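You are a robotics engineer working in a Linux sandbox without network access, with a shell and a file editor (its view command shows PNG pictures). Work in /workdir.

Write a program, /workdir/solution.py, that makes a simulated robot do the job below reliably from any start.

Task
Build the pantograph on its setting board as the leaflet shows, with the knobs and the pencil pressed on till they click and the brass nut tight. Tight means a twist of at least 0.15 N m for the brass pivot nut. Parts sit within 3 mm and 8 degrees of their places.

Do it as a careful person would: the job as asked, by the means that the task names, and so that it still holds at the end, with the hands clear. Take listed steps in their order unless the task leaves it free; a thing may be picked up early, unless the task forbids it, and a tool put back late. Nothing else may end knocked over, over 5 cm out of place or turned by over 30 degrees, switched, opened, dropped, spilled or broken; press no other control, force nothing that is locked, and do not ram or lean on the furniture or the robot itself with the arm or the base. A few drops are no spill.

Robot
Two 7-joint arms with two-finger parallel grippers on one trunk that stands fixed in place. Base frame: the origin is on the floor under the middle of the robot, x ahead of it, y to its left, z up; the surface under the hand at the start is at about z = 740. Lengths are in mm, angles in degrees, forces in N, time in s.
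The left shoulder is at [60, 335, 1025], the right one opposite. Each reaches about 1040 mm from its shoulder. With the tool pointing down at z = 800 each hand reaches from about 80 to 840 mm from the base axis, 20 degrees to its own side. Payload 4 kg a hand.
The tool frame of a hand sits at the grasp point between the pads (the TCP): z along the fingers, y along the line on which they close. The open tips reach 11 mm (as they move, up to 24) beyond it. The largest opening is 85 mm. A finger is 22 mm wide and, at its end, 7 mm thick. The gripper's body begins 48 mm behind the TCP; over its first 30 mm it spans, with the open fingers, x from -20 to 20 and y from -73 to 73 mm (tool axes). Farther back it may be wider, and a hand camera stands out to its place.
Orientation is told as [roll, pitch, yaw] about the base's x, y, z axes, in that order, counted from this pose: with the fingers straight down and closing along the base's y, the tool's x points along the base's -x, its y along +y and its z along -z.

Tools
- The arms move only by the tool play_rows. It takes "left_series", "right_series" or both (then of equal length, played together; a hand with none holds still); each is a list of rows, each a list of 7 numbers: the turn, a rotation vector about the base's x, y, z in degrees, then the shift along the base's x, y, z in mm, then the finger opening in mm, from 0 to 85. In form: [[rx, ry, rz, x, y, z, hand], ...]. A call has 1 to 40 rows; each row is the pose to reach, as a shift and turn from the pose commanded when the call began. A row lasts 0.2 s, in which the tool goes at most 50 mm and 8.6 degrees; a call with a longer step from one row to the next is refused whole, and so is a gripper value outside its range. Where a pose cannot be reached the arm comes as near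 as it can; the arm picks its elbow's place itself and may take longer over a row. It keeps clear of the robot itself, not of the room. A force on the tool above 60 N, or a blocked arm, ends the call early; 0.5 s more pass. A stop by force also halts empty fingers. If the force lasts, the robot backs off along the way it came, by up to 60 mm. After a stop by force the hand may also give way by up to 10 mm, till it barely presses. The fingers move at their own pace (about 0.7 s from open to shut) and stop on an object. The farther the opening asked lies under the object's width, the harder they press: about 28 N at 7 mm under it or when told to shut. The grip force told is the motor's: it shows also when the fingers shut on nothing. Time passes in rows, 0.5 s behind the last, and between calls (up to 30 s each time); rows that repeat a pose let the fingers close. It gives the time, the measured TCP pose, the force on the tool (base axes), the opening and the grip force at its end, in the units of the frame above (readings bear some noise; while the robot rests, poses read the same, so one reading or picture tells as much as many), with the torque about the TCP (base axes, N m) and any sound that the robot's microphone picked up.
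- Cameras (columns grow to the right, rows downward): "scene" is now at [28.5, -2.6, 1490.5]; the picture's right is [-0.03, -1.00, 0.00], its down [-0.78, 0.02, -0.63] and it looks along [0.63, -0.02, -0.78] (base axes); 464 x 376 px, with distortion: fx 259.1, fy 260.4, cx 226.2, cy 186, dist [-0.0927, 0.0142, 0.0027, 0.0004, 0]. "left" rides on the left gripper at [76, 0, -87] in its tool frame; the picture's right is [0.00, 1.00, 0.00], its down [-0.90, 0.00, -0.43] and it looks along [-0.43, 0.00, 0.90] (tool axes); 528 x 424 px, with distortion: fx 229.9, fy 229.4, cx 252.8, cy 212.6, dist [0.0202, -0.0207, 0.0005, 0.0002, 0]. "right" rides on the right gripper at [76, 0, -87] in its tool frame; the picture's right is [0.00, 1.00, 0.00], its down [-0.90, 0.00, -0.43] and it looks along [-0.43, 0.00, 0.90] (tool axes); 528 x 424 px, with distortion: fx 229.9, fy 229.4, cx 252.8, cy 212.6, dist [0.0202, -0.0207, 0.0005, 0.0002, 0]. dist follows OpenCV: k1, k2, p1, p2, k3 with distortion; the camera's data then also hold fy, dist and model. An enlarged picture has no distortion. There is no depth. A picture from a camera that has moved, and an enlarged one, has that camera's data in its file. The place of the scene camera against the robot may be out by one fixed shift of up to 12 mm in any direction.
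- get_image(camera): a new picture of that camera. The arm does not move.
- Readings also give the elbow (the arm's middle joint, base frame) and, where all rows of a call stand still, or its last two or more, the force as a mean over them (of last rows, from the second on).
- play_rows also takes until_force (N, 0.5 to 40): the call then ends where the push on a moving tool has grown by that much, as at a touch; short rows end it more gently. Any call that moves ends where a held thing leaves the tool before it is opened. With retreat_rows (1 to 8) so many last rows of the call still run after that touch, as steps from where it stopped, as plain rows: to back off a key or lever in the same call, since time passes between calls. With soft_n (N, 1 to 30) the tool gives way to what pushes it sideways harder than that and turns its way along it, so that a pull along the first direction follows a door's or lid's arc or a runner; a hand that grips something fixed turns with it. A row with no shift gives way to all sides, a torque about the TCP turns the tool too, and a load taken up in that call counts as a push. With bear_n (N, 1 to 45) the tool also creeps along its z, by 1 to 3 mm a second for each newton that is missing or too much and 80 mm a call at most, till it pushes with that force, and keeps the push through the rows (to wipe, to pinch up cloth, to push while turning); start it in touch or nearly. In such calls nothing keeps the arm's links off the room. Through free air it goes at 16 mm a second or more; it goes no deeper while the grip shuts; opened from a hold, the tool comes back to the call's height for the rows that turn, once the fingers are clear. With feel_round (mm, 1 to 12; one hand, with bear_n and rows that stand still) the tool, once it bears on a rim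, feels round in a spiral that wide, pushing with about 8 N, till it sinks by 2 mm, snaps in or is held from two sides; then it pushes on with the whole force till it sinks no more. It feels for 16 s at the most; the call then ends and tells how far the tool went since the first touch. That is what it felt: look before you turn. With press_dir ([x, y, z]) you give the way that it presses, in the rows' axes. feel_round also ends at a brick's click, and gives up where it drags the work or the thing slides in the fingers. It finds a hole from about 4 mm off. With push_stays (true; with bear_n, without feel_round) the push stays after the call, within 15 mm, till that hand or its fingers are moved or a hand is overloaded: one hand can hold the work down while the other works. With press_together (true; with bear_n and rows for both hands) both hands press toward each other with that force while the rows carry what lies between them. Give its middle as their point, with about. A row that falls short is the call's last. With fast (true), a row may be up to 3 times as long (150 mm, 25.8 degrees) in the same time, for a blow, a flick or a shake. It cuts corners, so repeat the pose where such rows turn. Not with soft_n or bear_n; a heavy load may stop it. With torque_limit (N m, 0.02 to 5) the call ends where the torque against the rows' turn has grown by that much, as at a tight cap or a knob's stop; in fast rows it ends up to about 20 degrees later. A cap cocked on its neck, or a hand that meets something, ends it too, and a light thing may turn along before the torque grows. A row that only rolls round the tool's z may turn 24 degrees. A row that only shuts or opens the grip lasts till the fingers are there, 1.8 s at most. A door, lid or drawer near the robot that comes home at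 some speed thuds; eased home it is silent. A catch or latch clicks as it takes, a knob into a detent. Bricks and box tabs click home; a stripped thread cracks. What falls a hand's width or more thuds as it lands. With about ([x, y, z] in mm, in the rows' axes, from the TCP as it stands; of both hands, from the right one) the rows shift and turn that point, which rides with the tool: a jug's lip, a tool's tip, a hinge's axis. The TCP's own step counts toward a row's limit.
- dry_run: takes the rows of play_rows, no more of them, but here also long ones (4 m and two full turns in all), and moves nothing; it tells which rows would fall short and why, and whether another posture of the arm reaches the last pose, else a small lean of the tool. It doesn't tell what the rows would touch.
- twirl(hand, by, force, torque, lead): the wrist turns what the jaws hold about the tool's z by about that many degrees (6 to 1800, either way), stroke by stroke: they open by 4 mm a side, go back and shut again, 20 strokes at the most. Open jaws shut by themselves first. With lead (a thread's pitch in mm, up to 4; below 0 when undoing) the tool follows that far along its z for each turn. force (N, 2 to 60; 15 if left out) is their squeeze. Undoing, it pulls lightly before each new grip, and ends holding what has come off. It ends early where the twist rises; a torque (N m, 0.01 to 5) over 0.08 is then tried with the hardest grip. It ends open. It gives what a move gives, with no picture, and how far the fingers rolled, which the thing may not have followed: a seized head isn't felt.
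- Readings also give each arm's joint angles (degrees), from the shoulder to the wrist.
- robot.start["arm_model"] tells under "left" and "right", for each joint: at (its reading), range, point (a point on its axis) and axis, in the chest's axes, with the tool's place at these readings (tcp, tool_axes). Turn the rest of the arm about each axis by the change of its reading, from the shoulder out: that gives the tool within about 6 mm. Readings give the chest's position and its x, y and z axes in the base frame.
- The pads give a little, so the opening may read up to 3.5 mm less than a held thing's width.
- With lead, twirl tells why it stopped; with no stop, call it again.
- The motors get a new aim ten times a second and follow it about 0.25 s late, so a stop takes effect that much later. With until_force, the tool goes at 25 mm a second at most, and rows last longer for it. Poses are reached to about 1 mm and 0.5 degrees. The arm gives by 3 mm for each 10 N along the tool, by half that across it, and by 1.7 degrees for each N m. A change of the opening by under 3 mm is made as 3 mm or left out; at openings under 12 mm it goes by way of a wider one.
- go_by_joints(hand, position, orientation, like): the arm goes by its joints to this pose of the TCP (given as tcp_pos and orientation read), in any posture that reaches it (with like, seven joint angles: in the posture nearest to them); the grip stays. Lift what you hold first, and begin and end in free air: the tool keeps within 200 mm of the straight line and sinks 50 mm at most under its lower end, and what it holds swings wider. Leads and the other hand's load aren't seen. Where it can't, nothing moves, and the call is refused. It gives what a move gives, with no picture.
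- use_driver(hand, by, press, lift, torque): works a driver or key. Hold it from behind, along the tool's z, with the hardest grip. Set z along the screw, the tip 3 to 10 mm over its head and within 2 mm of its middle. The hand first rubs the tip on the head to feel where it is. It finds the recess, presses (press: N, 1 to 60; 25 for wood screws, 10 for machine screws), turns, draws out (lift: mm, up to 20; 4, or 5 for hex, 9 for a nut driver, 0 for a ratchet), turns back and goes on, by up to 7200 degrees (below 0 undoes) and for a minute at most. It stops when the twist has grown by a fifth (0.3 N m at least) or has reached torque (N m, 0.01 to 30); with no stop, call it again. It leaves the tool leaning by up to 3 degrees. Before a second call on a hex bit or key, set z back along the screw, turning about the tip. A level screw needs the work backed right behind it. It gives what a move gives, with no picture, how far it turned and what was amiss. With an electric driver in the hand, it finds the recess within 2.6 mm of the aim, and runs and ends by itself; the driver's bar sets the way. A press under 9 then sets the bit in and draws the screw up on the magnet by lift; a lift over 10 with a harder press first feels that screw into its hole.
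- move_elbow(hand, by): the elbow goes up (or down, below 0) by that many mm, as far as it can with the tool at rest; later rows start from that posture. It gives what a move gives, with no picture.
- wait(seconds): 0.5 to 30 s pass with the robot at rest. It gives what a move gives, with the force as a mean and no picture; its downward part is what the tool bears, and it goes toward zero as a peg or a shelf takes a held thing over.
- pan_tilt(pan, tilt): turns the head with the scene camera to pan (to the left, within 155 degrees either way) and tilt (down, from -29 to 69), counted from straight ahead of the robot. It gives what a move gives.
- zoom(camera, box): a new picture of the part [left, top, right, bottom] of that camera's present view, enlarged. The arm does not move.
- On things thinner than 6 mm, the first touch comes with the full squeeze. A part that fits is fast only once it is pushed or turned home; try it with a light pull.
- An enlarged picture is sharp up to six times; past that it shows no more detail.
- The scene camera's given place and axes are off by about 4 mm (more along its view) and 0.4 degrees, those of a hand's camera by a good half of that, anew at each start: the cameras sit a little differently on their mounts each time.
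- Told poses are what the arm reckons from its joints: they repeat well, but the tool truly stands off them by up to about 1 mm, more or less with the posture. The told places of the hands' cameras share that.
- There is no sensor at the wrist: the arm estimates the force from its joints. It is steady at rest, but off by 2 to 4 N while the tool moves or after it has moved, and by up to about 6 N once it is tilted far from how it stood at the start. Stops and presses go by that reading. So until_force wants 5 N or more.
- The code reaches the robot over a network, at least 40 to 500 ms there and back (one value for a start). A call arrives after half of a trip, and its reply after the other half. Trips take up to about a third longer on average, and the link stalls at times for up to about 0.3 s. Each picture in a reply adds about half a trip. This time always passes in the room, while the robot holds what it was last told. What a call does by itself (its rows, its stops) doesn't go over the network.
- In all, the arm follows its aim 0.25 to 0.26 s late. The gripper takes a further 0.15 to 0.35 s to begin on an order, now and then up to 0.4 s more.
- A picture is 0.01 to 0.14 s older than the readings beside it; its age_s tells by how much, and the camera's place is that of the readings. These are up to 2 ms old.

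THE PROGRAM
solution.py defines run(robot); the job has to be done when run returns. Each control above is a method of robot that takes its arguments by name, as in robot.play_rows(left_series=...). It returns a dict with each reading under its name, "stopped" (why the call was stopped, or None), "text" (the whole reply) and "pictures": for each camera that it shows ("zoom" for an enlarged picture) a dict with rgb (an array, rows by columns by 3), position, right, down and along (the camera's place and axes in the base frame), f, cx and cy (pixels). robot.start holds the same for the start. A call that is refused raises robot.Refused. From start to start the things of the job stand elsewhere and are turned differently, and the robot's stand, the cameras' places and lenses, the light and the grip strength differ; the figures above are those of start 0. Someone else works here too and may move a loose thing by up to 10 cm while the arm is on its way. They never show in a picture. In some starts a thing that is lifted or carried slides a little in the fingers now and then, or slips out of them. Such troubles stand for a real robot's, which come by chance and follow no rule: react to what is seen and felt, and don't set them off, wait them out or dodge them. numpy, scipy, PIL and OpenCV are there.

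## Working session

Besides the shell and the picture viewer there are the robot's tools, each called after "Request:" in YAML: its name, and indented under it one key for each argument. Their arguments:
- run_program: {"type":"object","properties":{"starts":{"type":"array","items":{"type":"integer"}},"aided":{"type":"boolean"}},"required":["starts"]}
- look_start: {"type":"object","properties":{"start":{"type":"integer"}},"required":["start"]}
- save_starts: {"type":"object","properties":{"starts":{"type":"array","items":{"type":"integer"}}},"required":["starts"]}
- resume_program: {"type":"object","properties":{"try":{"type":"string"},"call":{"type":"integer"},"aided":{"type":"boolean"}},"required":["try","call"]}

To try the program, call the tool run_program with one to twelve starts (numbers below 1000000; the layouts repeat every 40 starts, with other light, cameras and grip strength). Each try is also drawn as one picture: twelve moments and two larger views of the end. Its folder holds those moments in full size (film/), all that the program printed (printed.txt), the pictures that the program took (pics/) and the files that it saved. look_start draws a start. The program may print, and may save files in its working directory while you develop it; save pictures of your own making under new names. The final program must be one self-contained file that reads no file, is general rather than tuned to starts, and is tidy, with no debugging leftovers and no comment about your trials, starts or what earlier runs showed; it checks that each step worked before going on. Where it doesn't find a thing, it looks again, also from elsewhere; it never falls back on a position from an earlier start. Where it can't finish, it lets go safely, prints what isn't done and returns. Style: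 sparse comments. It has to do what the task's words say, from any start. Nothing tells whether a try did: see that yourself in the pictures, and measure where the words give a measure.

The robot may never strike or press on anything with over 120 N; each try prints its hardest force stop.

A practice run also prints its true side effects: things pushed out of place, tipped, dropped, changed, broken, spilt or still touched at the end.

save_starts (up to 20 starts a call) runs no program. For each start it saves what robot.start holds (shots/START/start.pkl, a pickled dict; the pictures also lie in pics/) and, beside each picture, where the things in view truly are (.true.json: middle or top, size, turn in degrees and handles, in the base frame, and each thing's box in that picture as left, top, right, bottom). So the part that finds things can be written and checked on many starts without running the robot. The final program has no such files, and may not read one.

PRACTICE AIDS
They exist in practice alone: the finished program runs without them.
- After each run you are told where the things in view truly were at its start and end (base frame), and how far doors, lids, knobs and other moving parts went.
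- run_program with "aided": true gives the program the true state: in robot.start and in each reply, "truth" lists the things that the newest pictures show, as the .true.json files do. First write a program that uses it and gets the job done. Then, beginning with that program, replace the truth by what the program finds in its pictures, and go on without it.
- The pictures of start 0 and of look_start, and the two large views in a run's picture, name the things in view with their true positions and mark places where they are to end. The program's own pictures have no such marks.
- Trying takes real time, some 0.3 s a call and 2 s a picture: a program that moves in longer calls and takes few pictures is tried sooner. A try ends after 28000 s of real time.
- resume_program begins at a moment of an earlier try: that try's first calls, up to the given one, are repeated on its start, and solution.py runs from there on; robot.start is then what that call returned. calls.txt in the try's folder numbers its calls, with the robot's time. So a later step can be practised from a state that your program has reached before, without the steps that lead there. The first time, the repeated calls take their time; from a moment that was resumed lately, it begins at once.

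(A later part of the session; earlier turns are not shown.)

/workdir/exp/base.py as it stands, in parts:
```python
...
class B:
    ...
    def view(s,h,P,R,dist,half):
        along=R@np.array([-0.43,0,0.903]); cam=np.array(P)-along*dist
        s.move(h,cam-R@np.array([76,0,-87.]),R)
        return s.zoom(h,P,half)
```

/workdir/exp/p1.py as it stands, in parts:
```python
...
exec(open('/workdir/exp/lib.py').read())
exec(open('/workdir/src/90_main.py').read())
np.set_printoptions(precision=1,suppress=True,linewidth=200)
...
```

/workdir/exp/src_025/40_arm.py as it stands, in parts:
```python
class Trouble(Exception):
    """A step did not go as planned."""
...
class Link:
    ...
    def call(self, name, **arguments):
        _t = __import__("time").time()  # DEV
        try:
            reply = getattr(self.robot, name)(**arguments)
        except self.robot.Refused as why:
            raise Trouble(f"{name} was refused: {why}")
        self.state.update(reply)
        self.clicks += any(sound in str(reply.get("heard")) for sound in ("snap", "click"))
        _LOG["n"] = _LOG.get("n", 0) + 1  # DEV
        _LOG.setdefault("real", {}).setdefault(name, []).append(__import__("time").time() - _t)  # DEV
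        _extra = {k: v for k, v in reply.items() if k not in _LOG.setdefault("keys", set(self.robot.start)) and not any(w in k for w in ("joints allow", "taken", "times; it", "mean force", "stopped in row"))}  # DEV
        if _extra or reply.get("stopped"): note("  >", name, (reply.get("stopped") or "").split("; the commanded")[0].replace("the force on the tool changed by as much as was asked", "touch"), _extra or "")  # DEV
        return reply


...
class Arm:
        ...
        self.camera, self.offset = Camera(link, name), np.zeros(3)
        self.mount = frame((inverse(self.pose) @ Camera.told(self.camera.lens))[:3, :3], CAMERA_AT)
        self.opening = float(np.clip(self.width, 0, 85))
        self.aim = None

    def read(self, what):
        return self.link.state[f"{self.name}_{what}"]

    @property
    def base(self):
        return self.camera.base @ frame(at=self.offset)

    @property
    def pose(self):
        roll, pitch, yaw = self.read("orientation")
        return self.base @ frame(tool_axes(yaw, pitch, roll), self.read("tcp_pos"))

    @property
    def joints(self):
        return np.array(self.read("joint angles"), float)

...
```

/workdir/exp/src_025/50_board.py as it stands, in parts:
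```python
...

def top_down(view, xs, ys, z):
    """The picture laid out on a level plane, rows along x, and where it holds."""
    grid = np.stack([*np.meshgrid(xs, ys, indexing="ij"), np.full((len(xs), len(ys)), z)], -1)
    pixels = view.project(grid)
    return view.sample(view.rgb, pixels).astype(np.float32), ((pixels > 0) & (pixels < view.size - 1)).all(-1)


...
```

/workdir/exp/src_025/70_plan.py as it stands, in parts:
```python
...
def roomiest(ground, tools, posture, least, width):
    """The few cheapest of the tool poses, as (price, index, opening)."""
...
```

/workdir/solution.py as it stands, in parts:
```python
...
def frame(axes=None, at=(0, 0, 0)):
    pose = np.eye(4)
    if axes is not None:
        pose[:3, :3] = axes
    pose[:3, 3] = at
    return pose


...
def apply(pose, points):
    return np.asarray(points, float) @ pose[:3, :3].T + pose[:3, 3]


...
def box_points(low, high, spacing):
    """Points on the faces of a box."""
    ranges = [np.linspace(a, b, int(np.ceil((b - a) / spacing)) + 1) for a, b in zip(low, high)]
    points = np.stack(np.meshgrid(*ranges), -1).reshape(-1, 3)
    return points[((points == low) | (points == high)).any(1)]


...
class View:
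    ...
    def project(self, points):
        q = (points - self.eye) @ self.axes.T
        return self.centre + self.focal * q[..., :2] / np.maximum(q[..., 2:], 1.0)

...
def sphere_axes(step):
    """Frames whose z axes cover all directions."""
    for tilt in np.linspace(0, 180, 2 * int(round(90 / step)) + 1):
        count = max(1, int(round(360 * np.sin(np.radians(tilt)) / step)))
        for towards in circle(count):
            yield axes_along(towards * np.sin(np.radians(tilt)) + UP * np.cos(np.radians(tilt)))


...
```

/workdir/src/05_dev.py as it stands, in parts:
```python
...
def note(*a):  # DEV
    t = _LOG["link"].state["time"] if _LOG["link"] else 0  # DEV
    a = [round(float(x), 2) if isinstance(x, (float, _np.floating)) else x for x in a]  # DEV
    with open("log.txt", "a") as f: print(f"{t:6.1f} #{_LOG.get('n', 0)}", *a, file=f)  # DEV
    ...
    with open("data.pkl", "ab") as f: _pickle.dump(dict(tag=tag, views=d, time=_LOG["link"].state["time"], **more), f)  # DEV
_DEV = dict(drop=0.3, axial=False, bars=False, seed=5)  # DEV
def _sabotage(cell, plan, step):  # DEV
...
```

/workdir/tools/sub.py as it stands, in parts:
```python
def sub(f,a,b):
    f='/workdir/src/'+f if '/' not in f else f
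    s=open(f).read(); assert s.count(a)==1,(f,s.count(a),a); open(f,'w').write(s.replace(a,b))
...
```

```bash
cd /workdir && cat src/65_find.py src/70_plan.py
```

```text
# Colour tests, as weights on the logarithms of red, green and blue against the tray's grey, and an offset.
WOOD, YELLOW, SHADE = [(2.2, 0, -2.2, 0)], [(0, 2.5, -2.5, -1.2)], [(-1.6, 0, 0, 1.3)]
TINTS = {GLIDE: [(0, 0, 3, -0.4), (-4, 0, 4, 1.5)], TRACER: [(2, -2, 0, -1.3)], KNOB: [(-2, 0, 0, -0.6)],
         NUT: YELLOW, PENCIL: YELLOW, SHORT_BAR: [(3, -3, 0, -0.9)], LONG_BAR: WOOD, PENCIL_BAR: WOOD}
LABELS = [((-108, 112), (-92, 168)), ((-106, -29), (-94, 29)), ((-107, -168), (-93, -112)), ((98, 62), (109, 166))]


def table_in(bright, tray):
    """The hull of the bright cells that join the tray, which leaves out the dark floor."""
    patches = cv2.connectedComponents(cv2.morphologyEx((bright | tray).astype(np.uint8), cv2.MORPH_OPEN, np.ones((5, 5))))[1]
    joined = np.isin(patches, patches[tray]) & (patches > 0)
    hull = cv2.convexHull(cv2.findNonZero(joined.astype(np.uint8)))
    return cv2.fillConvexPoly(np.zeros(bright.shape, np.uint8), hull, 1) > 0


class Chart:
    """Pictures from one place, laid out in the plane of the board's top, that tell where to look for parts."""

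    STEP = 2.0
    XS, YS = np.arange(-300, 300, STEP), np.arange(-640, 640, STEP)

    def __init__(self, views, ground):
        self.eye, self.ground, self.layers, self.tried = views[0].eye, ground, [], collections.defaultdict(list)
        self.grid = np.stack([*np.meshgrid(self.XS, self.YS, indexing="ij"), np.zeros((len(self.XS), len(self.YS)))], -1)
        boxes = [box_points((x0, y0, TRAY), (x1, y1, top), 2) for x0, x1, y0, y1, top in FIXED]
        labels = [box_points((*low, 0), (*high, 0), 2) for low, high in LABELS]
        self.board = (np.abs(self.grid[..., :2]) < (116, 171)).all(-1)
        self.furniture = self.cover(boxes[2:] + labels + ON_BOARD + [box_points(h - 4, h + 4, 2) for h in HOLES])
        self.furniture |= self.cover(boxes[1:2]) & ~self.board
        sights = np.array([self.grid + (self.eye - self.grid) * z / self.eye[2] for z in (TABLE + 4, 40, 110)])
        self.leaflet = ((ground.over(sights, 3) < 0) & (sights[..., 0] > 136)).any(0)
        tray = self.cover(boxes[:1]) & ~self.furniture & ~self.board
        for view in views:
            shown = cv2.erode(view.shows(self.grid, 1).astype(np.uint8), np.ones((7, 7))) > 0
            image = np.log(view.sample(view.smooth, view.project(self.grid)) + 20)
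            if (tray & shown).sum() > 500:
                image -= np.median(image[tray & shown], 0)
                self.layers.append((image, shown & table_in(image[..., 0] * shown > 0.2, tray)))

    def cover(self, clouds):
        """The cells that these clouds of points hide."""
        mask = np.zeros(self.grid.shape[:2], np.uint8)
        for points in clouds:
            flat = self.eye + (points - self.eye) * self.eye[2] / (self.eye[2] - points[:, 2:])
            cells = np.round((flat[:, :2] - self.grid[0, 0, :2]) / self.STEP).astype(int)
            mask[tuple(np.clip(cells, 0, np.array(mask.shape) - 1).T)] = 1
        return cv2.dilate(mask, cv2.getStructuringElement(cv2.MORPH_ELLIPSE, (5, 5))) > 0

    def contrast(self, tint):
        """How well each cell passes the colour tests, where it is not part of a wide patch of that colour."""
        tests, disc = np.array(tint, np.float32).T, cv2.getStructuringElement(cv2.MORPH_ELLIPSE, (25, 25))
        best = np.zeros(self.board.shape, np.float32)
        for image, shown in self.layers:
            passed = np.maximum((image @ tests[:3] + tests[3]).min(-1), 0)
            best = np.maximum(best, cv2.morphologyEx(passed, cv2.MORPH_TOPHAT, disc) * shown)
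        return best

    def evidence(self, shape, parts):
        contrast = self.contrast(TINTS[shape])
        if shape is GLIDE:
            # On the white board only its pin and its shading show.
            contrast = np.where(self.board, self.contrast(SHADE), contrast)
        dimmed = self.furniture & (np.abs(self.grid[..., 1]) < 340) if shape in (GLIDE, TRACER) else self.furniture
        contrast = contrast * np.where(dimmed, 0.15, 1)
        known = self.cover([apply(part.pose, part.shape.skin) for part in parts] + self.tried[shape])
        return (np.minimum(contrast, 1.2) * ~known * ~self.leaflet).astype(np.float32)

    def likeliest(self, shape, parts, least):
        """The rough pose of what looks most like a further part of this shape, or None if the likeness is too weak."""
        evidence, best = self.evidence(shape, parts), (least, None, 0)
        for yaw in range(0, 180, 3) if isinstance(shape, Bar) else (0,):
            if isinstance(shape, Bar):
                mask = np.zeros((131, 131), np.float32)
                corners = cv2.boxPoints(((65, 65), (shape.extent[1], shape.extent[0]), -yaw))
                cv2.fillConvexPoly(mask, np.round(corners).astype(int), 1)
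                response = cv2.filter2D(evidence, -1, mask / mask.sum(), borderType=cv2.BORDER_CONSTANT)
            else:
                response = cv2.GaussianBlur(evidence, (0, 0), 2.5)
            if response.max() > best[0]:
                best = response.max(), self.grid[np.unravel_index(response.argmax(), response.shape)], yaw
        strength, point, yaw = best
        if point is None:
            return None
        pose = level_pose(*point, yaw)
        self.tried[shape].append(apply(pose, shape.skin if isinstance(shape, Bar) else box_points([-8] * 3, [8] * 3, 2)))
        note("likely", NAMES[shape], strength, point[:2], yaw)  # DEV
        return self.settled(shape, pose)

    def settled(self, shape, pose):
        """Slides a pose along the line of sight to where the part would rest."""
        ground, sight = self.ground, unit(self.eye - pose[:3, 3])
        if shape is PENCIL and np.linalg.norm(cross(HOLDER_AT + 16 * UP - self.eye, sight)) < 22:
            return IN_HOLDER
        lift = 3 * (shape in (GLIDE, TRACER)) * UP
        foot = shape.skin[shape.skin[:, 2] == -4] + 2 * UP if isinstance(shape, Bar) else -8 * UP - 2 * lift
        levels = np.arange(TABLE, 70)
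        free = np.array([ground.over(apply(pose, foot) + sight * z / sight[2], -3).min() >= 0 for z in levels])
        lowest, first_met = levels[free.argmax()], levels[~free].max(initial=TABLE)
        return shifted(pose, sight * min((lowest + first_met) / 2, lowest + 14) / sight[2] + lift)


def tidy_pose(shape, pose):
    """Takes a slight tilt for none, and turns a round part's x axis downhill."""
    axes, tilt = pose[:3, :3], angle(pose[:3, 2], UP)
    if isinstance(shape, Bar):
        if tilt > 91 and not shape.socket:
            return tidy_pose(shape, pose @ rolled(180))
        return level_pose(*pose[:3, 3], heading(axes[:, 0])) if tilt < 0.8 else pose
    tilt = 0 if tilt < 3.5 else 180 if tilt > 176.5 else tilt
    return level_pose(*pose[:3, 3], heading(axes[:, 2]) if tilt % 180 else 0) @ pitched(tilt)


def crosswise_match(view, shape, pose):
    """The match of those edges that run across a bar in the picture, which are those of its ends and holes."""
    points, tangents = seen_edges(view, shape, pose)
    if not len(points):
        return 0.0
    pixels, normals = view.normals(points, tangents)
    across = np.abs((normals * view.normals(points, pose[:3, 0])[1]).sum(1)) < 0.8
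    return view.nearest_edges(pixels, normals, 0.9)[1][across].sum() / max(across.sum(), 20)


def overall(views, shape, poses, width):
    """One score from all views. Any straight line suits a bar's long edges, so its worst view and its ends count."""
    scores = [match([view], shape, pose, width) for view, pose in zip(views, poses)]
    if isinstance(shape, Bar):
        return min(*scores, 0.27 + np.mean([crosswise_match(view, shape, pose) for view, pose in zip(views, poses)]))
    return np.mean(scores)


def best_fit(views, ground, shape, rough, sight, spread):
    """The pose near a rough one, or along its line of sight, that the pictures bear out best."""
    among = [view.among(ground) for view in views]

    def score(pose):
        return overall(among, shape, [pose] * len(among), 0.4) * ground.bears(shape, pose)

    def search(pictures, known, starts, shifts):
        shifts = shifts + shifts[:, 2:] * (sight / sight[2] - UP)
        shifts = shifts[ground.bare.over(known[:3, 3] + shifts, -4) > 0]
        guesses = coarse_search(pictures, shape, starts, shifts) if len(shifts) else []
        borne = [i for i, pose in enumerate(guesses[:80]) if ground.bears(shape, pose)][:12]
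        guesses = [pose for i, pose in enumerate(guesses) if i < 12 or i in borne]
        return max((refine(among, shape, pose) for pose in [known] + guesses), key=score)

    if isinstance(shape, Bar):
        shifts = box_of_shifts(spread, spread, 25)
        starts = [level_pose(*rough[:3, 3], heading(rough[:3, 0]) + yaw) @ pitched(pitch)
                  for yaw in range(-8, 9) for pitch in (0, -3, 3, -6, 6, -10, 10, -15, 15)]
        best = search(views, rough, starts, shifts)
        if score(best) < 0.62:
            best = search(views, best, starts @ rolled(90), shifts)
            starts = [best @ pitched(pitch) @ rolled(roll) for pitch in (-2, 0, 2) for roll in range(0, 180, 12)]
            best = search(views, best, starts, box_of_shifts(10, 10, 10))
            best = max((best @ frame(at=slide * AHEAD) for slide in range(-70, 71)), key=score)
    else:
        best = search(views, rough, [frame(axes, rough[:3, 3]) for axes in sphere_axes(13)],
                      box_of_shifts(spread, spread, 25, 1.25))
        if score(best) < 0.7:
            # The thickest part is found most surely, so the finer search turns the shape about that.
            waist = shape.grips[0][0].mean(0)
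            starts = [frame(axes, apply(best, waist) - axes @ waist) for axes in sphere_axes(min(10, 290 / shape.reach))]
            best = search(among, best, starts, box_of_shifts(5, 5, 10))
    return tidy_pose(shape, refine(among, shape, best, (0.5, 0.4, 0.3, 0.3)))


def agreement(views, shape, pose):
    """The match where each view may shift the pose a little, since views disagree by up to a millimetre."""
    return overall(views, shape, [refine([view], shape, pose, (0.5, 0.4, 0.3), LEVEL) for view in views], 0.3)


def identify(cell, views, shape, pose):
    """Tells look-alikes apart: the tracer by its colour, the pencil bar by its socket, unless that is underneath."""
    if shape in (GLIDE, TRACER):
        flange = apply(pose, shape.skin[np.hypot(*shape.skin[:, :2].T) > 10] * (0.7, 0.7, 1))
        colour = np.median([view.sample(view.smooth, view.project(flange)) for view in views], (0, 1))
        return (TRACER if colour[0] > 1.6 * colour[1] else GLIDE), pose
    if shape is LONG_BAR and cell.lacks(PENCIL_BAR):
        ends = np.vstack([pose @ shape.spins, pose @ shape.spins @ rolled(180)])
        sockets, face_up = ends @ frame(at=SOCKET_AT - SOCKET.half * UP), ends[:, 2, 2] > -0.6
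        scores = np.array([match(views, SOCKET, refine(views, SOCKET, socket, (1.0, 0.6, 0.4, 0.3), LEVEL))
                           for socket in sockets])
        note("  sockets", scores, face_up)  # DEV
        if scores[face_up].max() > 0.36:
            return PENCIL_BAR, ends[np.argmax(scores * face_up)]
        if not cell.lacks(LONG_BAR):
            shown = face_up & np.any([view.shows(sockets[:, :3, 3], 10) for view in views], 0)
            borne = np.array([cell.ground().bears(PENCIL_BAR, end) for end in ends])
            return PENCIL_BAR, ends[np.argmax(scores + 0.3 * face_up - shown + 2 * borne)]
    return shape, pose


def examine(cell, shape, rough, sight=UP):
    """Looks closely at a place, and takes a part that shows there among the known ones."""
    try:
        views = cell.views_of(rough[:3, 3], shape.reach + 35)
    except Trouble as why:
        note("examine:", why)  # DEV
        return None
    model, ground, sightings = LONG_BAR if shape is PENCIL_BAR else shape, cell.ground(), []
    for spread in (16, 34):
        shape, pose = identify(cell, views, model, best_fit(views, ground, model, rough, sight, spread))
        score = agreement([view.among(ground) for view in views], shape, pose) * ground.bears(shape, pose)
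        note("examine" if spread < 20 else "  wider", NAMES[shape], rough[:3, 3], "->", pose[:3, 3], "tilt", angle(pose[:3, 2], UP), "score", score)  # DEV
        if cell.lacks(shape):
            sightings.append((score, Part(shape, pose)))
            if score > (0.6 if isinstance(shape, Bar) else 0.48):
                break
    score, part = max(sightings, key=lambda sighting: sighting[0], default=(0, None))
    keep("examine", views, shape=NAMES[part.shape if part else shape], rough=rough, sight=sight, pose=part.pose if part else pose, score=score, parts=[(NAMES[p.shape], p.pose) for p in cell.parts])  # DEV
    if score > 0.48:
        cell.parts.append(part)
        return part
    cell.doubtful += [sighting for sighting in sightings if sighting[0] > 0.39]
    return None


def charts(cell):
    """Ever more charts of the table: from the head first, then from the hands."""
    for _ in range(2):
        cell.park()
        views = [cell.scene_view(np.array([(x, y, TRAY) for x in (-270, 260) for y in span]))
                 for span in ((150, 580), (-220, 220), (-580, -150))]
        keep("scene", views, parts=[(NAMES[p.shape], p.pose) for p in cell.parts])  # DEV
        yield Chart(views, cell.bare)
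    for x, y in ((-20, 0), (60, -380), (-120, -380), (-120, 380), (60, 380)):
        try:
            views = cell.views_of(vec(x, y, TRAY), 200)
        except Trouble:
            continue
        keep("sweep", views, parts=[(NAMES[p.shape], p.pose) for p in cell.parts])  # DEV
        yield from (Chart([view], cell.bare) for view in views)


def survey(cell, needed=None):
    """Looks for all unknown parts, first where they were last seen. What was not found waits till it is needed."""
    shapes = [shape for shape in NAMES if shape is needed or shape not in cell.missing]
    cell.doubtful, lookouts = [], charts(cell)
    while cell.hints:
        shape, rough = cell.hints.pop()
        if cell.lacks(shape):
            examine(cell, shape, rough)
    while any(map(cell.lacks, shapes)) and (chart := next(lookouts, None)):
        for shape in shapes:
            least = 0.25
            while cell.lacks(shape) and (rough := chart.likeliest(shape, cell.parts, least)) is not None:
                least += 0.09 * (examine(cell, shape, rough, chart.eye - rough[:3, 3]) is None)
    cell.missing = list(filter(cell.lacks, NAMES))


def accept_doubtful(cell, shape):
    """Takes the best of the faint sightings for a part, less readily where a move has failed."""
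    options = [(score - 0.05 * sum(np.linalg.norm(part.at - at) < 15 for at in cell.failures), part)
               for score, part in cell.doubtful if part.shape is shape]
    if not options:
        raise Trouble(f"no {NAMES[shape]} was found")
    cell.parts.append(max(options, key=lambda option: option[0])[1])
    note("doubtful", NAMES[shape], cell.parts[-1].at, sorted(o[0] for o in options))  # DEV


Plan = collections.namedtuple("Plan", "price arm pick place target width opening")
HOVER = 45.0


def slanted(slant):
    """Tool axes in a part's frame for both sides of the camera: closing along y, leaning from -z toward x."""
    axes = turn(SIDE, -slant) @ TOOL_DOWN
    return axes, axes @ turn(UP, 180)


@functools.lru_cache(maxsize=None)
def holds_of(shape):
    """All ways to hold a shape: tool poses in its frame, with their widths, slants and prices."""
    holds = []
    for (contact, radius, price), slant, offset in itertools.product(shape.grips, shape.slants, shape.offsets):
        tip, wider = tip_of(2 * radius), shape.skin[np.abs(shape.skin[:, 1]) > radius + 0.3]
        for axes, depth in itertools.product(slanted(slant), np.arange(-3, 11, 1.5)):
            tool = frame(axes, contact.mean(0) + axes @ (offset, 0, depth - tip))
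            pads, others = apply(inverse(tool), contact), apply(inverse(tool), wider)
            covered = np.clip(np.minimum(11 - np.abs(pads[:, 0]), tip - pads[:, 2]) / 4, 0, 1).sum()
            if covered > 7 and not np.any((np.abs(others[:, 0]) < 13) & (others[:, 2] < tip + 2)):
                hidden = behind_gripper(visible_edges(shape, inverse(tool), CAMERA_AT)[0], CAMERA_AT, 2 * radius)
                flaws = 45 / min(covered, 24) + abs(offset) / 5 + 8 * hidden.mean() ** 2
                holds.append((tool, 2.0 * radius, slant, price + flaws))
    if isinstance(shape, Bar):
        holds += [(rolled(roll) @ tool, width, slant, price) for roll, width in ((90, 8.0), (180, 20.0), (270, 8.0))
                  for tool, _, slant, price in holds if abs(tool[0, 3]) < 80]
    elif shape.faces:
        bottom, top, clear = shape.faces
        for spin, axes, offset in itertools.product(shape.spins[[-2, -1, 0, 1, 2]], slanted(90), shape.offsets):
            axes = spin[:3, :3] @ axes @ turn(UP, 90)
            at = ((bottom + top) / 2 - shape.half) * UP + axes @ (offset, 0, -clear - tip_of(top - bottom))
            holds.append((frame(axes, at), top - bottom, 90, 9 + abs(offset) / 5))
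            if _DEV["axial"]: holds[-1] = holds[-1][:3] + (holds[-1][3] - 12,)  # DEV
    return [np.array(column) for column in zip(*holds)]


def tool_prices(arm, ground, tools, widths):
    """The price of the arm's posture at each tool pose, and the least that the fingertips' room adds to it."""
    tilt = angle(tools[..., :3, 2], -UP)
    across = excess(arm.side * (arm.shoulder[1] - tools[..., 1, 3]), 480) / 60
    posture = np.where(tilt < 63, arm.strain(tools) + (tilt / 30) ** 2 + across, np.inf)
    corners = np.array([[(x, y * (w / 2 + 3), tip_of(w), 1) for x in (-11, 11) for y in (-1, 1)] for w in widths])
    heights = ground.over(corners @ np.swapaxes(tools, -1, -2)[..., :3], 1)
    return posture, clearance_price(heights.min(-1))


def roomiest(ground, tools, posture, least, width):
    """The few cheapest of the tool poses, as (price, index, opening)."""
    found = []
    for i in np.argsort(posture + least)[:14]:
        if np.isfinite(posture[i] + least[i]) and len(found) < 4:
            price, opening = min((ground.squeeze(tools[i], (width, width + gap)) + extra, width + gap)
                                 for gap, extra in (((13, 0), (7, 1)) if width else ((0, 0),)))
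            if np.isfinite(price):
                found.append((posture[i] + price, i, opening))
    return found


def carry_poses(arm, ground, part, pick, place, width):
    """The waypoints of a pick and place, from above the part on."""
    load = apply(inverse(pick) @ part.pose, part.shape.skin[::5])
    return [pick] + route(arm, ground, pick, place, width, load)


def reachable(arm, ground, part, pick, place, width):
    try:
        way = [shifted(pick, (HOVER + 15) * UP)] + carry_poses(arm, ground, part, pick, place, width)
    except Trouble:
        return False
    return arm.predict(way, arm.rest_joints(0)) is not None


def best_plan(arms, ground, part, targets, extras, slant_limit=180, doubt=0):
    """The cheapest way to take the part to one of the target poses, or None. Doubt varies the choice of hold."""
    tools, widths, slants, prices = holds_of(part.shape)
    prices = prices + np.random.default_rng(doubt).uniform(0, min(doubt, 3), len(prices))
    allowed = np.abs(slants) <= slant_limit
    tools, widths, slants, prices = tools[allowed], widths[allowed], slants[allowed], prices[allowed]
    picks, places = (part.pose @ part.shape.spins)[:, None] @ tools, targets[:, None] @ tools
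    queue = []
    for arm in arms:
        at_pick, at_place = tool_prices(arm, ground, picks, widths), tool_prices(arm, ground, places, widths)
        at_place = at_place[0] + extras[:, None], at_place[1]
        bounds = prices + sum(at_pick).min(0) + sum(at_place).min(0, initial=np.inf)
        queue += [(bounds[h], arm, h, at_pick, at_place) for h in np.flatnonzero(np.isfinite(bounds))]
    best, failed = None, set()
    for bound, arm, h, at_pick, at_place in sorted(queue, key=lambda entry: entry[0])[:400]:
        if best and bound > best.price - 0.2:
            break
        starts = roomiest(ground, picks[:, h], *(a[:, h] for a in at_pick), widths[h])
        ends = roomiest(ground, places[:, h], *(a[:, h] for a in at_place), widths[h]) if starts else []
        for (first, i, opening), (last, j, release) in sorted(itertools.product(starts, ends),
                                                             key=lambda pair: pair[0][0] + pair[1][0]):
            price, key = prices[h] + first + last, (arm.name, tools[h, :3, 0].round(2).tobytes(), i, j)
            if key in failed or best and price >= best.price or len(failed) > 150:
                continue
            if reachable(arm, ground, part, picks[i, h], places[j, h], widths[h]):
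                best = Plan(price, arm, picks[i, h], places[j, h], targets[j], widths[h], (opening, release))
            else:
                failed.add(key)
    return best


def best_stance(arms, ground, tools, extras, width):
    """The cheapest of these tool poses for one of the arms, as (arm, index, opening)."""
    options = []
    for arm in arms:
        posture, least = (prices[:, 0] for prices in tool_prices(arm, ground, tools[:, None], [width]))
        options += [(price, arm, i, opening) for price, i, opening in roomiest(ground, tools, posture + extras, least, width)]
    for _, arm, i, opening in sorted(options, key=lambda option: option[0]):
        if arm.predict([shifted(tools[i], HOVER * UP), tools[i]], arm.rest_joints(0)) is not None:
            return arm, i, opening
    raise Trouble("there is no room for the hand")


def fingertips_on(arms, ground, tops, prices):
    """The arm and the tool pose that best lay the shut fingertips on one of these points."""
    leans = np.repeat(np.arange(-30, 31, 10), 24)
    stances = [level_pose(0, 0, 0, yaw) @ frame(tool_axes(0, lean)) @ frame(at=(np.clip(lean, -9, 9), 0, -tip_of(0)))
               for lean, yaw in zip(leans, itertools.cycle(range(0, 360, 15)))]
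    tools = np.vstack([shifted(stances, top) for top in tops])
    arm, i, _ = best_stance(arms, ground, tools, np.add.outer(prices, np.abs(leans) / 15).ravel(), 0)
    return arm, tools[i]


def best_drag(arms, ground, part, doubt):
    """How to slide a part along the ground to where it can be taken, as (arm, tool pose, shift)."""
    shape, skin = part.shape, apply(part.pose, part.shape.skin)
    spots = np.vstack([apply(part.pose, contact.mean(0)) + 5 * np.vstack([0 * UP, circle(6)])
                       for contact, _, _ in shape.grips[:7 if isinstance(shape, Bar) else 1]])
    tops = [vec(*spot[:2], skin[np.linalg.norm((skin - spot)[:, :2], axis=1) < 9, 2].max()) for spot in spots]
    chance = np.random.default_rng(doubt).uniform(0, min(doubt, 3), 100)
    prices = np.linalg.norm(spots - spots[0], axis=1) / 20 + chance[:len(spots)]
    arm, tool = fingertips_on(arms, ground, tops, prices)

    def sunk(shift):
        return (ground.over(skin + shift, 1) < -3).sum()

    lengthwise = heading(part.pose[:3, 0 if isinstance(shape, Bar) else 2])
    options = []
    for k, way in enumerate(turn(UP, lengthwise + yaw)[:, 0] for yaw in range(0, 360, 30)):
        for length in range(3, 91, 3):
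            shift = length * way
            if (sunk(shift) > 1.1 * sunk(0) + 8 or ground.over(part.at + shift, -3) > ground.over(part.at, -3) + 3
                    or not np.isfinite(ground.squeeze(shifted(tool, shift), [0]))):
                break
            if length in (12, 24, 48, 90) and arm.predict([tool, shifted(tool, shift)], arm.rest_joints(0)) is not None:
                moved = Part(shape, shifted(part.pose, shift))
                plan = best_plan(arms, ground, moved, moved.pose @ shape.spins, np.zeros(len(shape.spins)))
                options.append((plan.price + length / 20 + chance[-k] if plan else 99 - length / 20 + chance[-k], shift))
    if not options:
        raise Trouble(f"the {NAMES[shape]} can be neither taken nor slid")
    note("  drags", [(round(p), s[:2].round().tolist()) for p, s in sorted(options, key=lambda o: o[0])[:5]])  # DEV
    return arm, tool, min(options, key=lambda option: option[0])[1]


def places_on_rests(ground, shape):
    """Poses for a bar on its rests, with prices. One that is held by its faces is set aslant, so that it tips flat."""
    poses, prices = [], []
    stances = [(0, 0), (180, 15)] + [(way * roll, roll / 2 - 14) for roll in (40, 48, 56) for way in (-1, 1)]
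    rests = [(-25, 290, 0)] if shape is SHORT_BAR else [(-25, 225, 0), (-44, 290, 6)]
    for (x, y, extra), side, yaw, (roll, price), rise in itertools.product(rests, (-1, 1), (0, 180), stances, (0, 3.5)):
        pose = level_pose(x, side * y, np.abs(rolled(roll)[2, :3]) @ shape.extent - 12 + rise, yaw) @ rolled(roll)
        if ground.over(apply(pose, shape.skin), 3).min() > -1:
            poses.append(pose)
            prices.append(price + extra + rise / 3)
    return np.reshape(poses, (-1, 4, 4)), np.array(prices)


def places_to_hand_over():
    """Poses for a bar upright in the air, with a face toward either arm."""
    poses = [level_pose(x, 0, 210, yaw) @ pitched(pitch) for x in (-60, 0) for yaw in (-90, 90) for pitch in (-90, 90)]
    return np.array(poses), np.zeros(len(poses))


def is_new_for(part, pose):
    return angle(pose[:3, 2], part.pose[:3, 2]) > 35 or np.linalg.norm(pose[:3, 3] - part.at) > 40


def resting_places(fitter, ground, part):
    """Poses to set a part down in, with prices that tell how well the fitting arm can take it on from there."""
    shape, spots, chosen = part.shape, [], []
    if isinstance(shape, Bar):
        poses, prices = places_on_rests(ground, shape)
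        new = np.array([is_new_for(part, pose) for pose in poses], bool)
        return poses[new], prices[new]
    for at, room in ground.open_spots():
        if room > shape.reach + 5:
            ease = fitter.strain(frame(tool_axes(fitter.easy_yaw(at)), at + 35 * UP))
            spots.append((min(ease, 9) + np.linalg.norm(at - part.at) / 250 + excess(45, room) / 8, at))
    for price, at in sorted(spots, key=lambda spot: spot[0]):
        if len(chosen) < 5 and all(np.linalg.norm(at - other) > 80 for _, other in chosen):
            chosen.append((price, at))
    squat = shape in (KNOB, NUT)
    stances = [(0, 0), (15, 0.5), (28, 1.2), (90, 6), (104, 7), (180, 14)] if squat else [(90, 3)]
    if shape in (GLIDE, TRACER):
        stances.append((0, 9 * (part.tilt > 45)))
    poses, prices = [], []
    for (price, at), (tilt, extra), yaw in itertools.product(chosen, stances, range(0, 360, 30)):
        pose = frame(turn(UP, yaw) @ turn(SIDE, tilt))
        pose[:3, 3] = at - apply(pose, shape.skin)[:, 2].min() * UP
        if tilt >= 90:
            onward = fitter.strain(pose @ frame(slanted(45)[int(squat)]))
            extra += min(9, onward) + 6 * part.moves * (part.tilt < 135)
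        if is_new_for(part, pose):
            poses += [pose, shifted(pose, 3 * UP)]
            prices += [price + extra, price + extra + 1.2]
    return np.reshape(poses, (-1, 4, 4)), np.array(prices)
```

```bash
cd /workdir && sed -i 's/_DEV = dict(drop=0.3,/_DEV = dict(drop=0.0,/' src/05_dev.py && sed -i 's/"mean force", "stopped in row"))/"mean force", "stopped in row", "stops so far"))/' src/40_arm.py && tools/build.sh final && python3 tools/names.py; awk 'length > 120 {print FILENAME": "FNR": "$0}' solution.py; cat tools/sub.py; cat tools/names.py; grep -n "as why" solution.py; grep -n "\.force\b" solution.py; head -20 solution.py; python3 -m pyflakes solution.py 2>&1 | head
```

```text
2018 solution.py
unused local __init__ flank
unused local outline eye
unused local contains self
unused local contains margin
unused local outline eye
unused local box_points spacing
unused local lambda points
unused local play axes
unused local rest_joints self
unused local find_board count
unused local fixed_boxes side
unused local ground without
unused local rest why
unused local calibrate why
unused local likeliest strength
unused local settled ground
unused local settled foot
unused local overall width
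unused local best_fit waist
unused local search borne
unused local agreement pose
unused local identify flange
unused local examine why
unused local charts span
unused local survey needed
unused local tool_prices w
unused local fingertips_on stances
unused local outline_points points
unused local recover why
unused local choose seats
unused local transfer why
unused local carry_out why
undefined []
unused ['_']
unused methods ['force']
long [1096, 1110, 1171, 1247, 1447, 1488]
solution.py: 1096:     patches = cv2.connectedComponents(cv2.morphologyEx((bright | tray).astype(np.uint8), cv2.MORPH_OPEN, np.ones((5, 5))))[1]
solution.py: 1110:         self.grid = np.stack([*np.meshgrid(self.XS, self.YS, indexing="ij"), np.zeros((len(self.XS), len(self.YS)))], -1)
solution.py: 1171:         self.tried[shape].append(apply(pose, shape.skin if isinstance(shape, Bar) else box_points([-8] * 3, [8] * 3, 2)))
solution.py: 1247:             starts = [frame(axes, apply(best, waist) - axes @ waist) for axes in sphere_axes(min(10, 290 / shape.reach))]
solution.py: 1447:         options += [(price, arm, i, opening) for price, i, opening in roomiest(ground, tools, posture + extras, least, width)]
solution.py: 1488:                 options.append((plan.price + length / 20 + chance[-k] if plan else 99 - length / 20 + chance[-k], shift))
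def sub(f,a,b):
    f='/workdir/src/'+f if '/' not in f else f
    s=open(f).read(); assert s.count(a)==1,(f,s.count(a),a); open(f,'w').write(s.replace(a,b))
def cut(f,a,b,new):
    f='/workdir/src/'+f if '/' not in f else f
    s=open(f).read(); i=s.index(a); j=s.index(b,i) if b else len(s); open(f,'w').write(s[:i]+new+s[j:])
# crude check for undefined or unused global names in solution.py
import ast,builtins,sys,symtable
src=open('/workdir/solution.py').read(); top=symtable.symtable(src,'s','exec')
defined={s.get_name() for s in top.get_symbols() if s.is_assigned() or s.is_imported() or s.is_namespace()}
used=set()
def walk(t):
    for s in t.get_symbols():
        if s.is_referenced() and (s.is_global() or t is top): used.add(s.get_name())
        if t is not top and t.get_type()=='function' and s.is_local() and not s.is_referenced() and not s.get_name().startswith(('_','.')) and not any(s.get_name() in c.get_identifiers() for c in t.get_children()): print('unused local',t.get_name(),s.get_name())
    for c in t.get_children(): walk(c)
walk(top)
print('undefined',sorted(used-defined-set(dir(builtins)))); print('unused',sorted(defined-used-{'run'}))
tree=ast.parse(src); attrs={n.attr for n in ast.walk(tree) if isinstance(n,ast.Attribute) and isinstance(n.ctx,ast.Load)}
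print('unused methods',[f.name for c in tree.body if isinstance(c,ast.ClassDef) for f in c.body if isinstance(f,ast.FunctionDef) and f.name not in attrs and not f.name.startswith('__')])
print('long',[i+1 for i,l in enumerate(src.split('\n')) if len(l)>120 and not l.endswith('# DEV')])
469:        except self.robot.Refused as why:
995:            except Trouble as why:
1054:                except Trouble as why:
1281:    except Trouble as why:
1793:        except Trouble as why:
1914:    except Trouble as why:
1989:        except Trouble as why:
2011:    except Trouble as why:
2015:    except Trouble as why:
import collections
import copy
import functools
import itertools

import cv2
import numpy as np
from scipy.optimize import least_squares
from scipy.spatial.transform import Rotation

AHEAD, SIDE, UP = np.eye(3)


def vec(*values):
    return np.array(values, float)


def unit(v):
    return v / np.maximum(np.linalg.norm(v, axis=-1, keepdims=True), 1e-12)
python3.13: No module named pyflakes
```

```bash
cd /workdir && cat tools/sm.sh tools/lg.sh; ls runs | tail -20
```

```text
#!/bin/bash
# sm.sh NNN : summary of all starts of a run
for d in $(ls -d /workdir/runs/$1_start* | sort -t t -k3 -n); do r=$(basename $d)
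echo "--- $r snaps $(grep -c "'heard': '.*snap" $d/log.txt) torque $(grep -c 'rose to the torque' $d/log.txt) moves $(grep -c '==.* move ' $d/log.txt) likely $(grep -c likely $d/log.txt) examines $(grep -c ' examine ' $d/log.txt) $(tr '\n' ' ' < $d/printed.txt | cut -c1-300)"
W=${W:-170} /workdir/tools/lg.sh $r | grep -E "TROUBLE|SABOT|rest:|felt round|revised|examine:|cal view|thud|crack" ; done
#!/bin/bash
# lg.sh run from to : compact log
awk -v a=${2:-0} -v b=${3:-99999} '$1>=a && $1<=b' /workdir/runs/$1/log.txt | sed -E 's/np.float64//g; s/ +/ /g; s/\[ /[/g; s/ \]/]/g; s/\. / /g; s/\.\]/]/g' | cut -c1-${W:-230}
023_start7
023_start9
024_start12
024_start13
024_start16
024_start17
024_start18
024_start19
024_start2
024_start9
025_start41
025_start44
025_start45
025_start46
025_start48
025_start50
025_start53
025_start54
025_start58
025_start60
```

```bash
cd /workdir && cp -r src exp/src_026pre && python3 - <<'EOF'
exec(open('tools/sub.py').read())
open('src/00_head.py','w').write('''"""Builds the pantograph on its setting board.

The board's holes give the frame and calibrate the cameras. Parts are found by colour and measured by fitting their
edges in close pictures. Each is checked before the grip, in the hand and in its place; a part that has moved or
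slipped is looked for again, and turned over first if it cannot be mounted as it lies.
"""
''')
s=open('src/05_dev.py').read()
s+='def _why(): return __import__("sys").exc_info()[1]  # DEV\n'
open('src/05_dev.py','w').write(s)
sub('60_cell.py','''            except Trouble as why:
                note("rest:", why)  # DEV''','''            except Trouble:
                note("rest:", _why())  # DEV''')
sub('60_cell.py','''                except Trouble as why:
                    note("cal view:", why)  # DEV''','''                except Trouble:
                    note("cal view:", _why())  # DEV''')
sub('65_find.py','''    except Trouble as why:
        note("examine:", why)  # DEV''','''    except Trouble:
        note("examine:", _why())  # DEV''')
sub('80_handle.py','''        except Trouble as why:
            note("recover:", why)  # DEV''','''        except Trouble:
            note("recover:", _why())  # DEV''')
sub('90_main.py','''    except Trouble as why:
        note("FAILED", why)  # DEV''','''    except Trouble:
        note("FAILED", _why())  # DEV''')
sub('90_main.py','''        except Trouble as why:
            note("TROUBLE", why)  # DEV''','''        except Trouble:
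            note("TROUBLE", _why())  # DEV''')
sub('40_arm.py','''    @property
    def force(self):
        return self.base[:3, :3] @ np.array(self.read("ft_force"), float)

''','''    force = property(lambda self: self.base[:3, :3] @ np.array(self.read("ft_force"), float))  # DEV
''')
sub('40_arm.py','''            raise Trouble(f"{name} was refused: {why}")''','''            raise Trouble(f"{name} was refused: {why}") from why''')
sub('65_find.py','''    patches = cv2.connectedComponents(cv2.morphologyEx((bright | tray).astype(np.uint8), cv2.MORPH_OPEN, np.ones((5, 5))))[1]
''','''    solid = cv2.morphologyEx((bright | tray).astype(np.uint8), cv2.MORPH_OPEN, np.ones((5, 5)))
    patches = cv2.connectedComponents(solid)[1]
''')
sub('65_find.py','''        self.grid = np.stack([*np.meshgrid(self.XS, self.YS, indexing="ij"), np.zeros((len(self.XS), len(self.YS)))], -1)
''','''        self.grid = level_grid(self.XS, self.YS, 0.0)
''')
sub('50_board.py','''def top_down(view, xs, ys, z):
    """The picture laid out on a level plane, rows along x, and where it holds."""
    grid = np.stack([*np.meshgrid(xs, ys, indexing="ij"), np.full((len(xs), len(ys)), z)], -1)
    pixels = view.project(grid)
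''','''def level_grid(xs, ys, z):
    return np.stack([*np.meshgrid(xs, ys, indexing="ij"), np.full((len(xs), len(ys)), z)], -1)


def top_down(view, xs, ys, z):
    """The picture laid out on a level plane, rows along x, and where it holds."""
    pixels = view.project(level_grid(xs, ys, z))
''')
sub('65_find.py','''        strength, point, yaw = best
''','''        _, point, yaw = best
''')
sub('65_find.py','''NAMES[shape], strength, point[:2]''','''NAMES[shape], best[0], point[:2]''')
sub('65_find.py','''        self.tried[shape].append(apply(pose, shape.skin if isinstance(shape, Bar) else box_points([-8] * 3, [8] * 3, 2)))
''','''        patch = shape.skin if isinstance(shape, Bar) else box_points([-8] * 3, [8] * 3, 2)
        self.tried[shape].append(apply(pose, patch))
''')
sub('65_find.py','''            waist = shape.grips[0][0].mean(0)
            starts = [frame(axes, apply(best, waist) - axes @ waist) for axes in sphere_axes(min(10, 290 / shape.reach))]
''','''            waist, step = shape.grips[0][0].mean(0), min(10, 290 / shape.reach)
            starts = [frame(axes, apply(best, waist) - axes @ waist) for axes in sphere_axes(step)]
''')
sub('70_plan.py','''        options += [(price, arm, i, opening) for price, i, opening in roomiest(ground, tools, posture + extras, least, width)]
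''','''        options += [(price, arm, i, opening)
                    for price, i, opening in roomiest(ground, tools, posture + extras, least, width)]
''')
sub('70_plan.py','''                options.append((plan.price + length / 20 + chance[-k] if plan else 99 - length / 20 + chance[-k], shift))
''','''                price = plan.price + length / 20 if plan else 99 - length / 20
                options.append((price + chance[-k], shift))
''')
EOF
tools/build.sh final && python3 tools/names.py | grep -v "unused local" ; python3 tools/names.py | grep -E "why|strength"; sed -n 1,22p solution.py; grep -n -B3 -A3 "def shoulder" solution.py; tools/build.sh dev; grep -n "^_DEV =" solution.py
```

```text
2027 solution.py
undefined []
unused ['_']
unused methods []
long []
"""Builds the pantograph on its setting board.

The board's holes give the frame and calibrate the cameras. Parts are found by colour and measured by fitting their
edges in close pictures. Each is checked before the grip, in the hand and in its place; a part that has moved or
slipped is looked for again, and turned over first if it cannot be mounted as it lies.
"""
import collections
import copy
import functools
import itertools

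import cv2
import numpy as np
from scipy.optimize import least_squares
from scipy.spatial.transform import Rotation

AHEAD, SIDE, UP = np.eye(3)


def vec(*values):
    return np.array(values, float)

556-        return float(self.read("gripper_width"))
557-
558-    @property
559:    def shoulder(self):
560-        return apply(self.base, self.pivots[1])
561-
562-    def easy_yaw(self, point):
2107 solution.py
18:_DEV = dict(drop=0.0, axial=False, bars=False, seed=5)  # DEV
```

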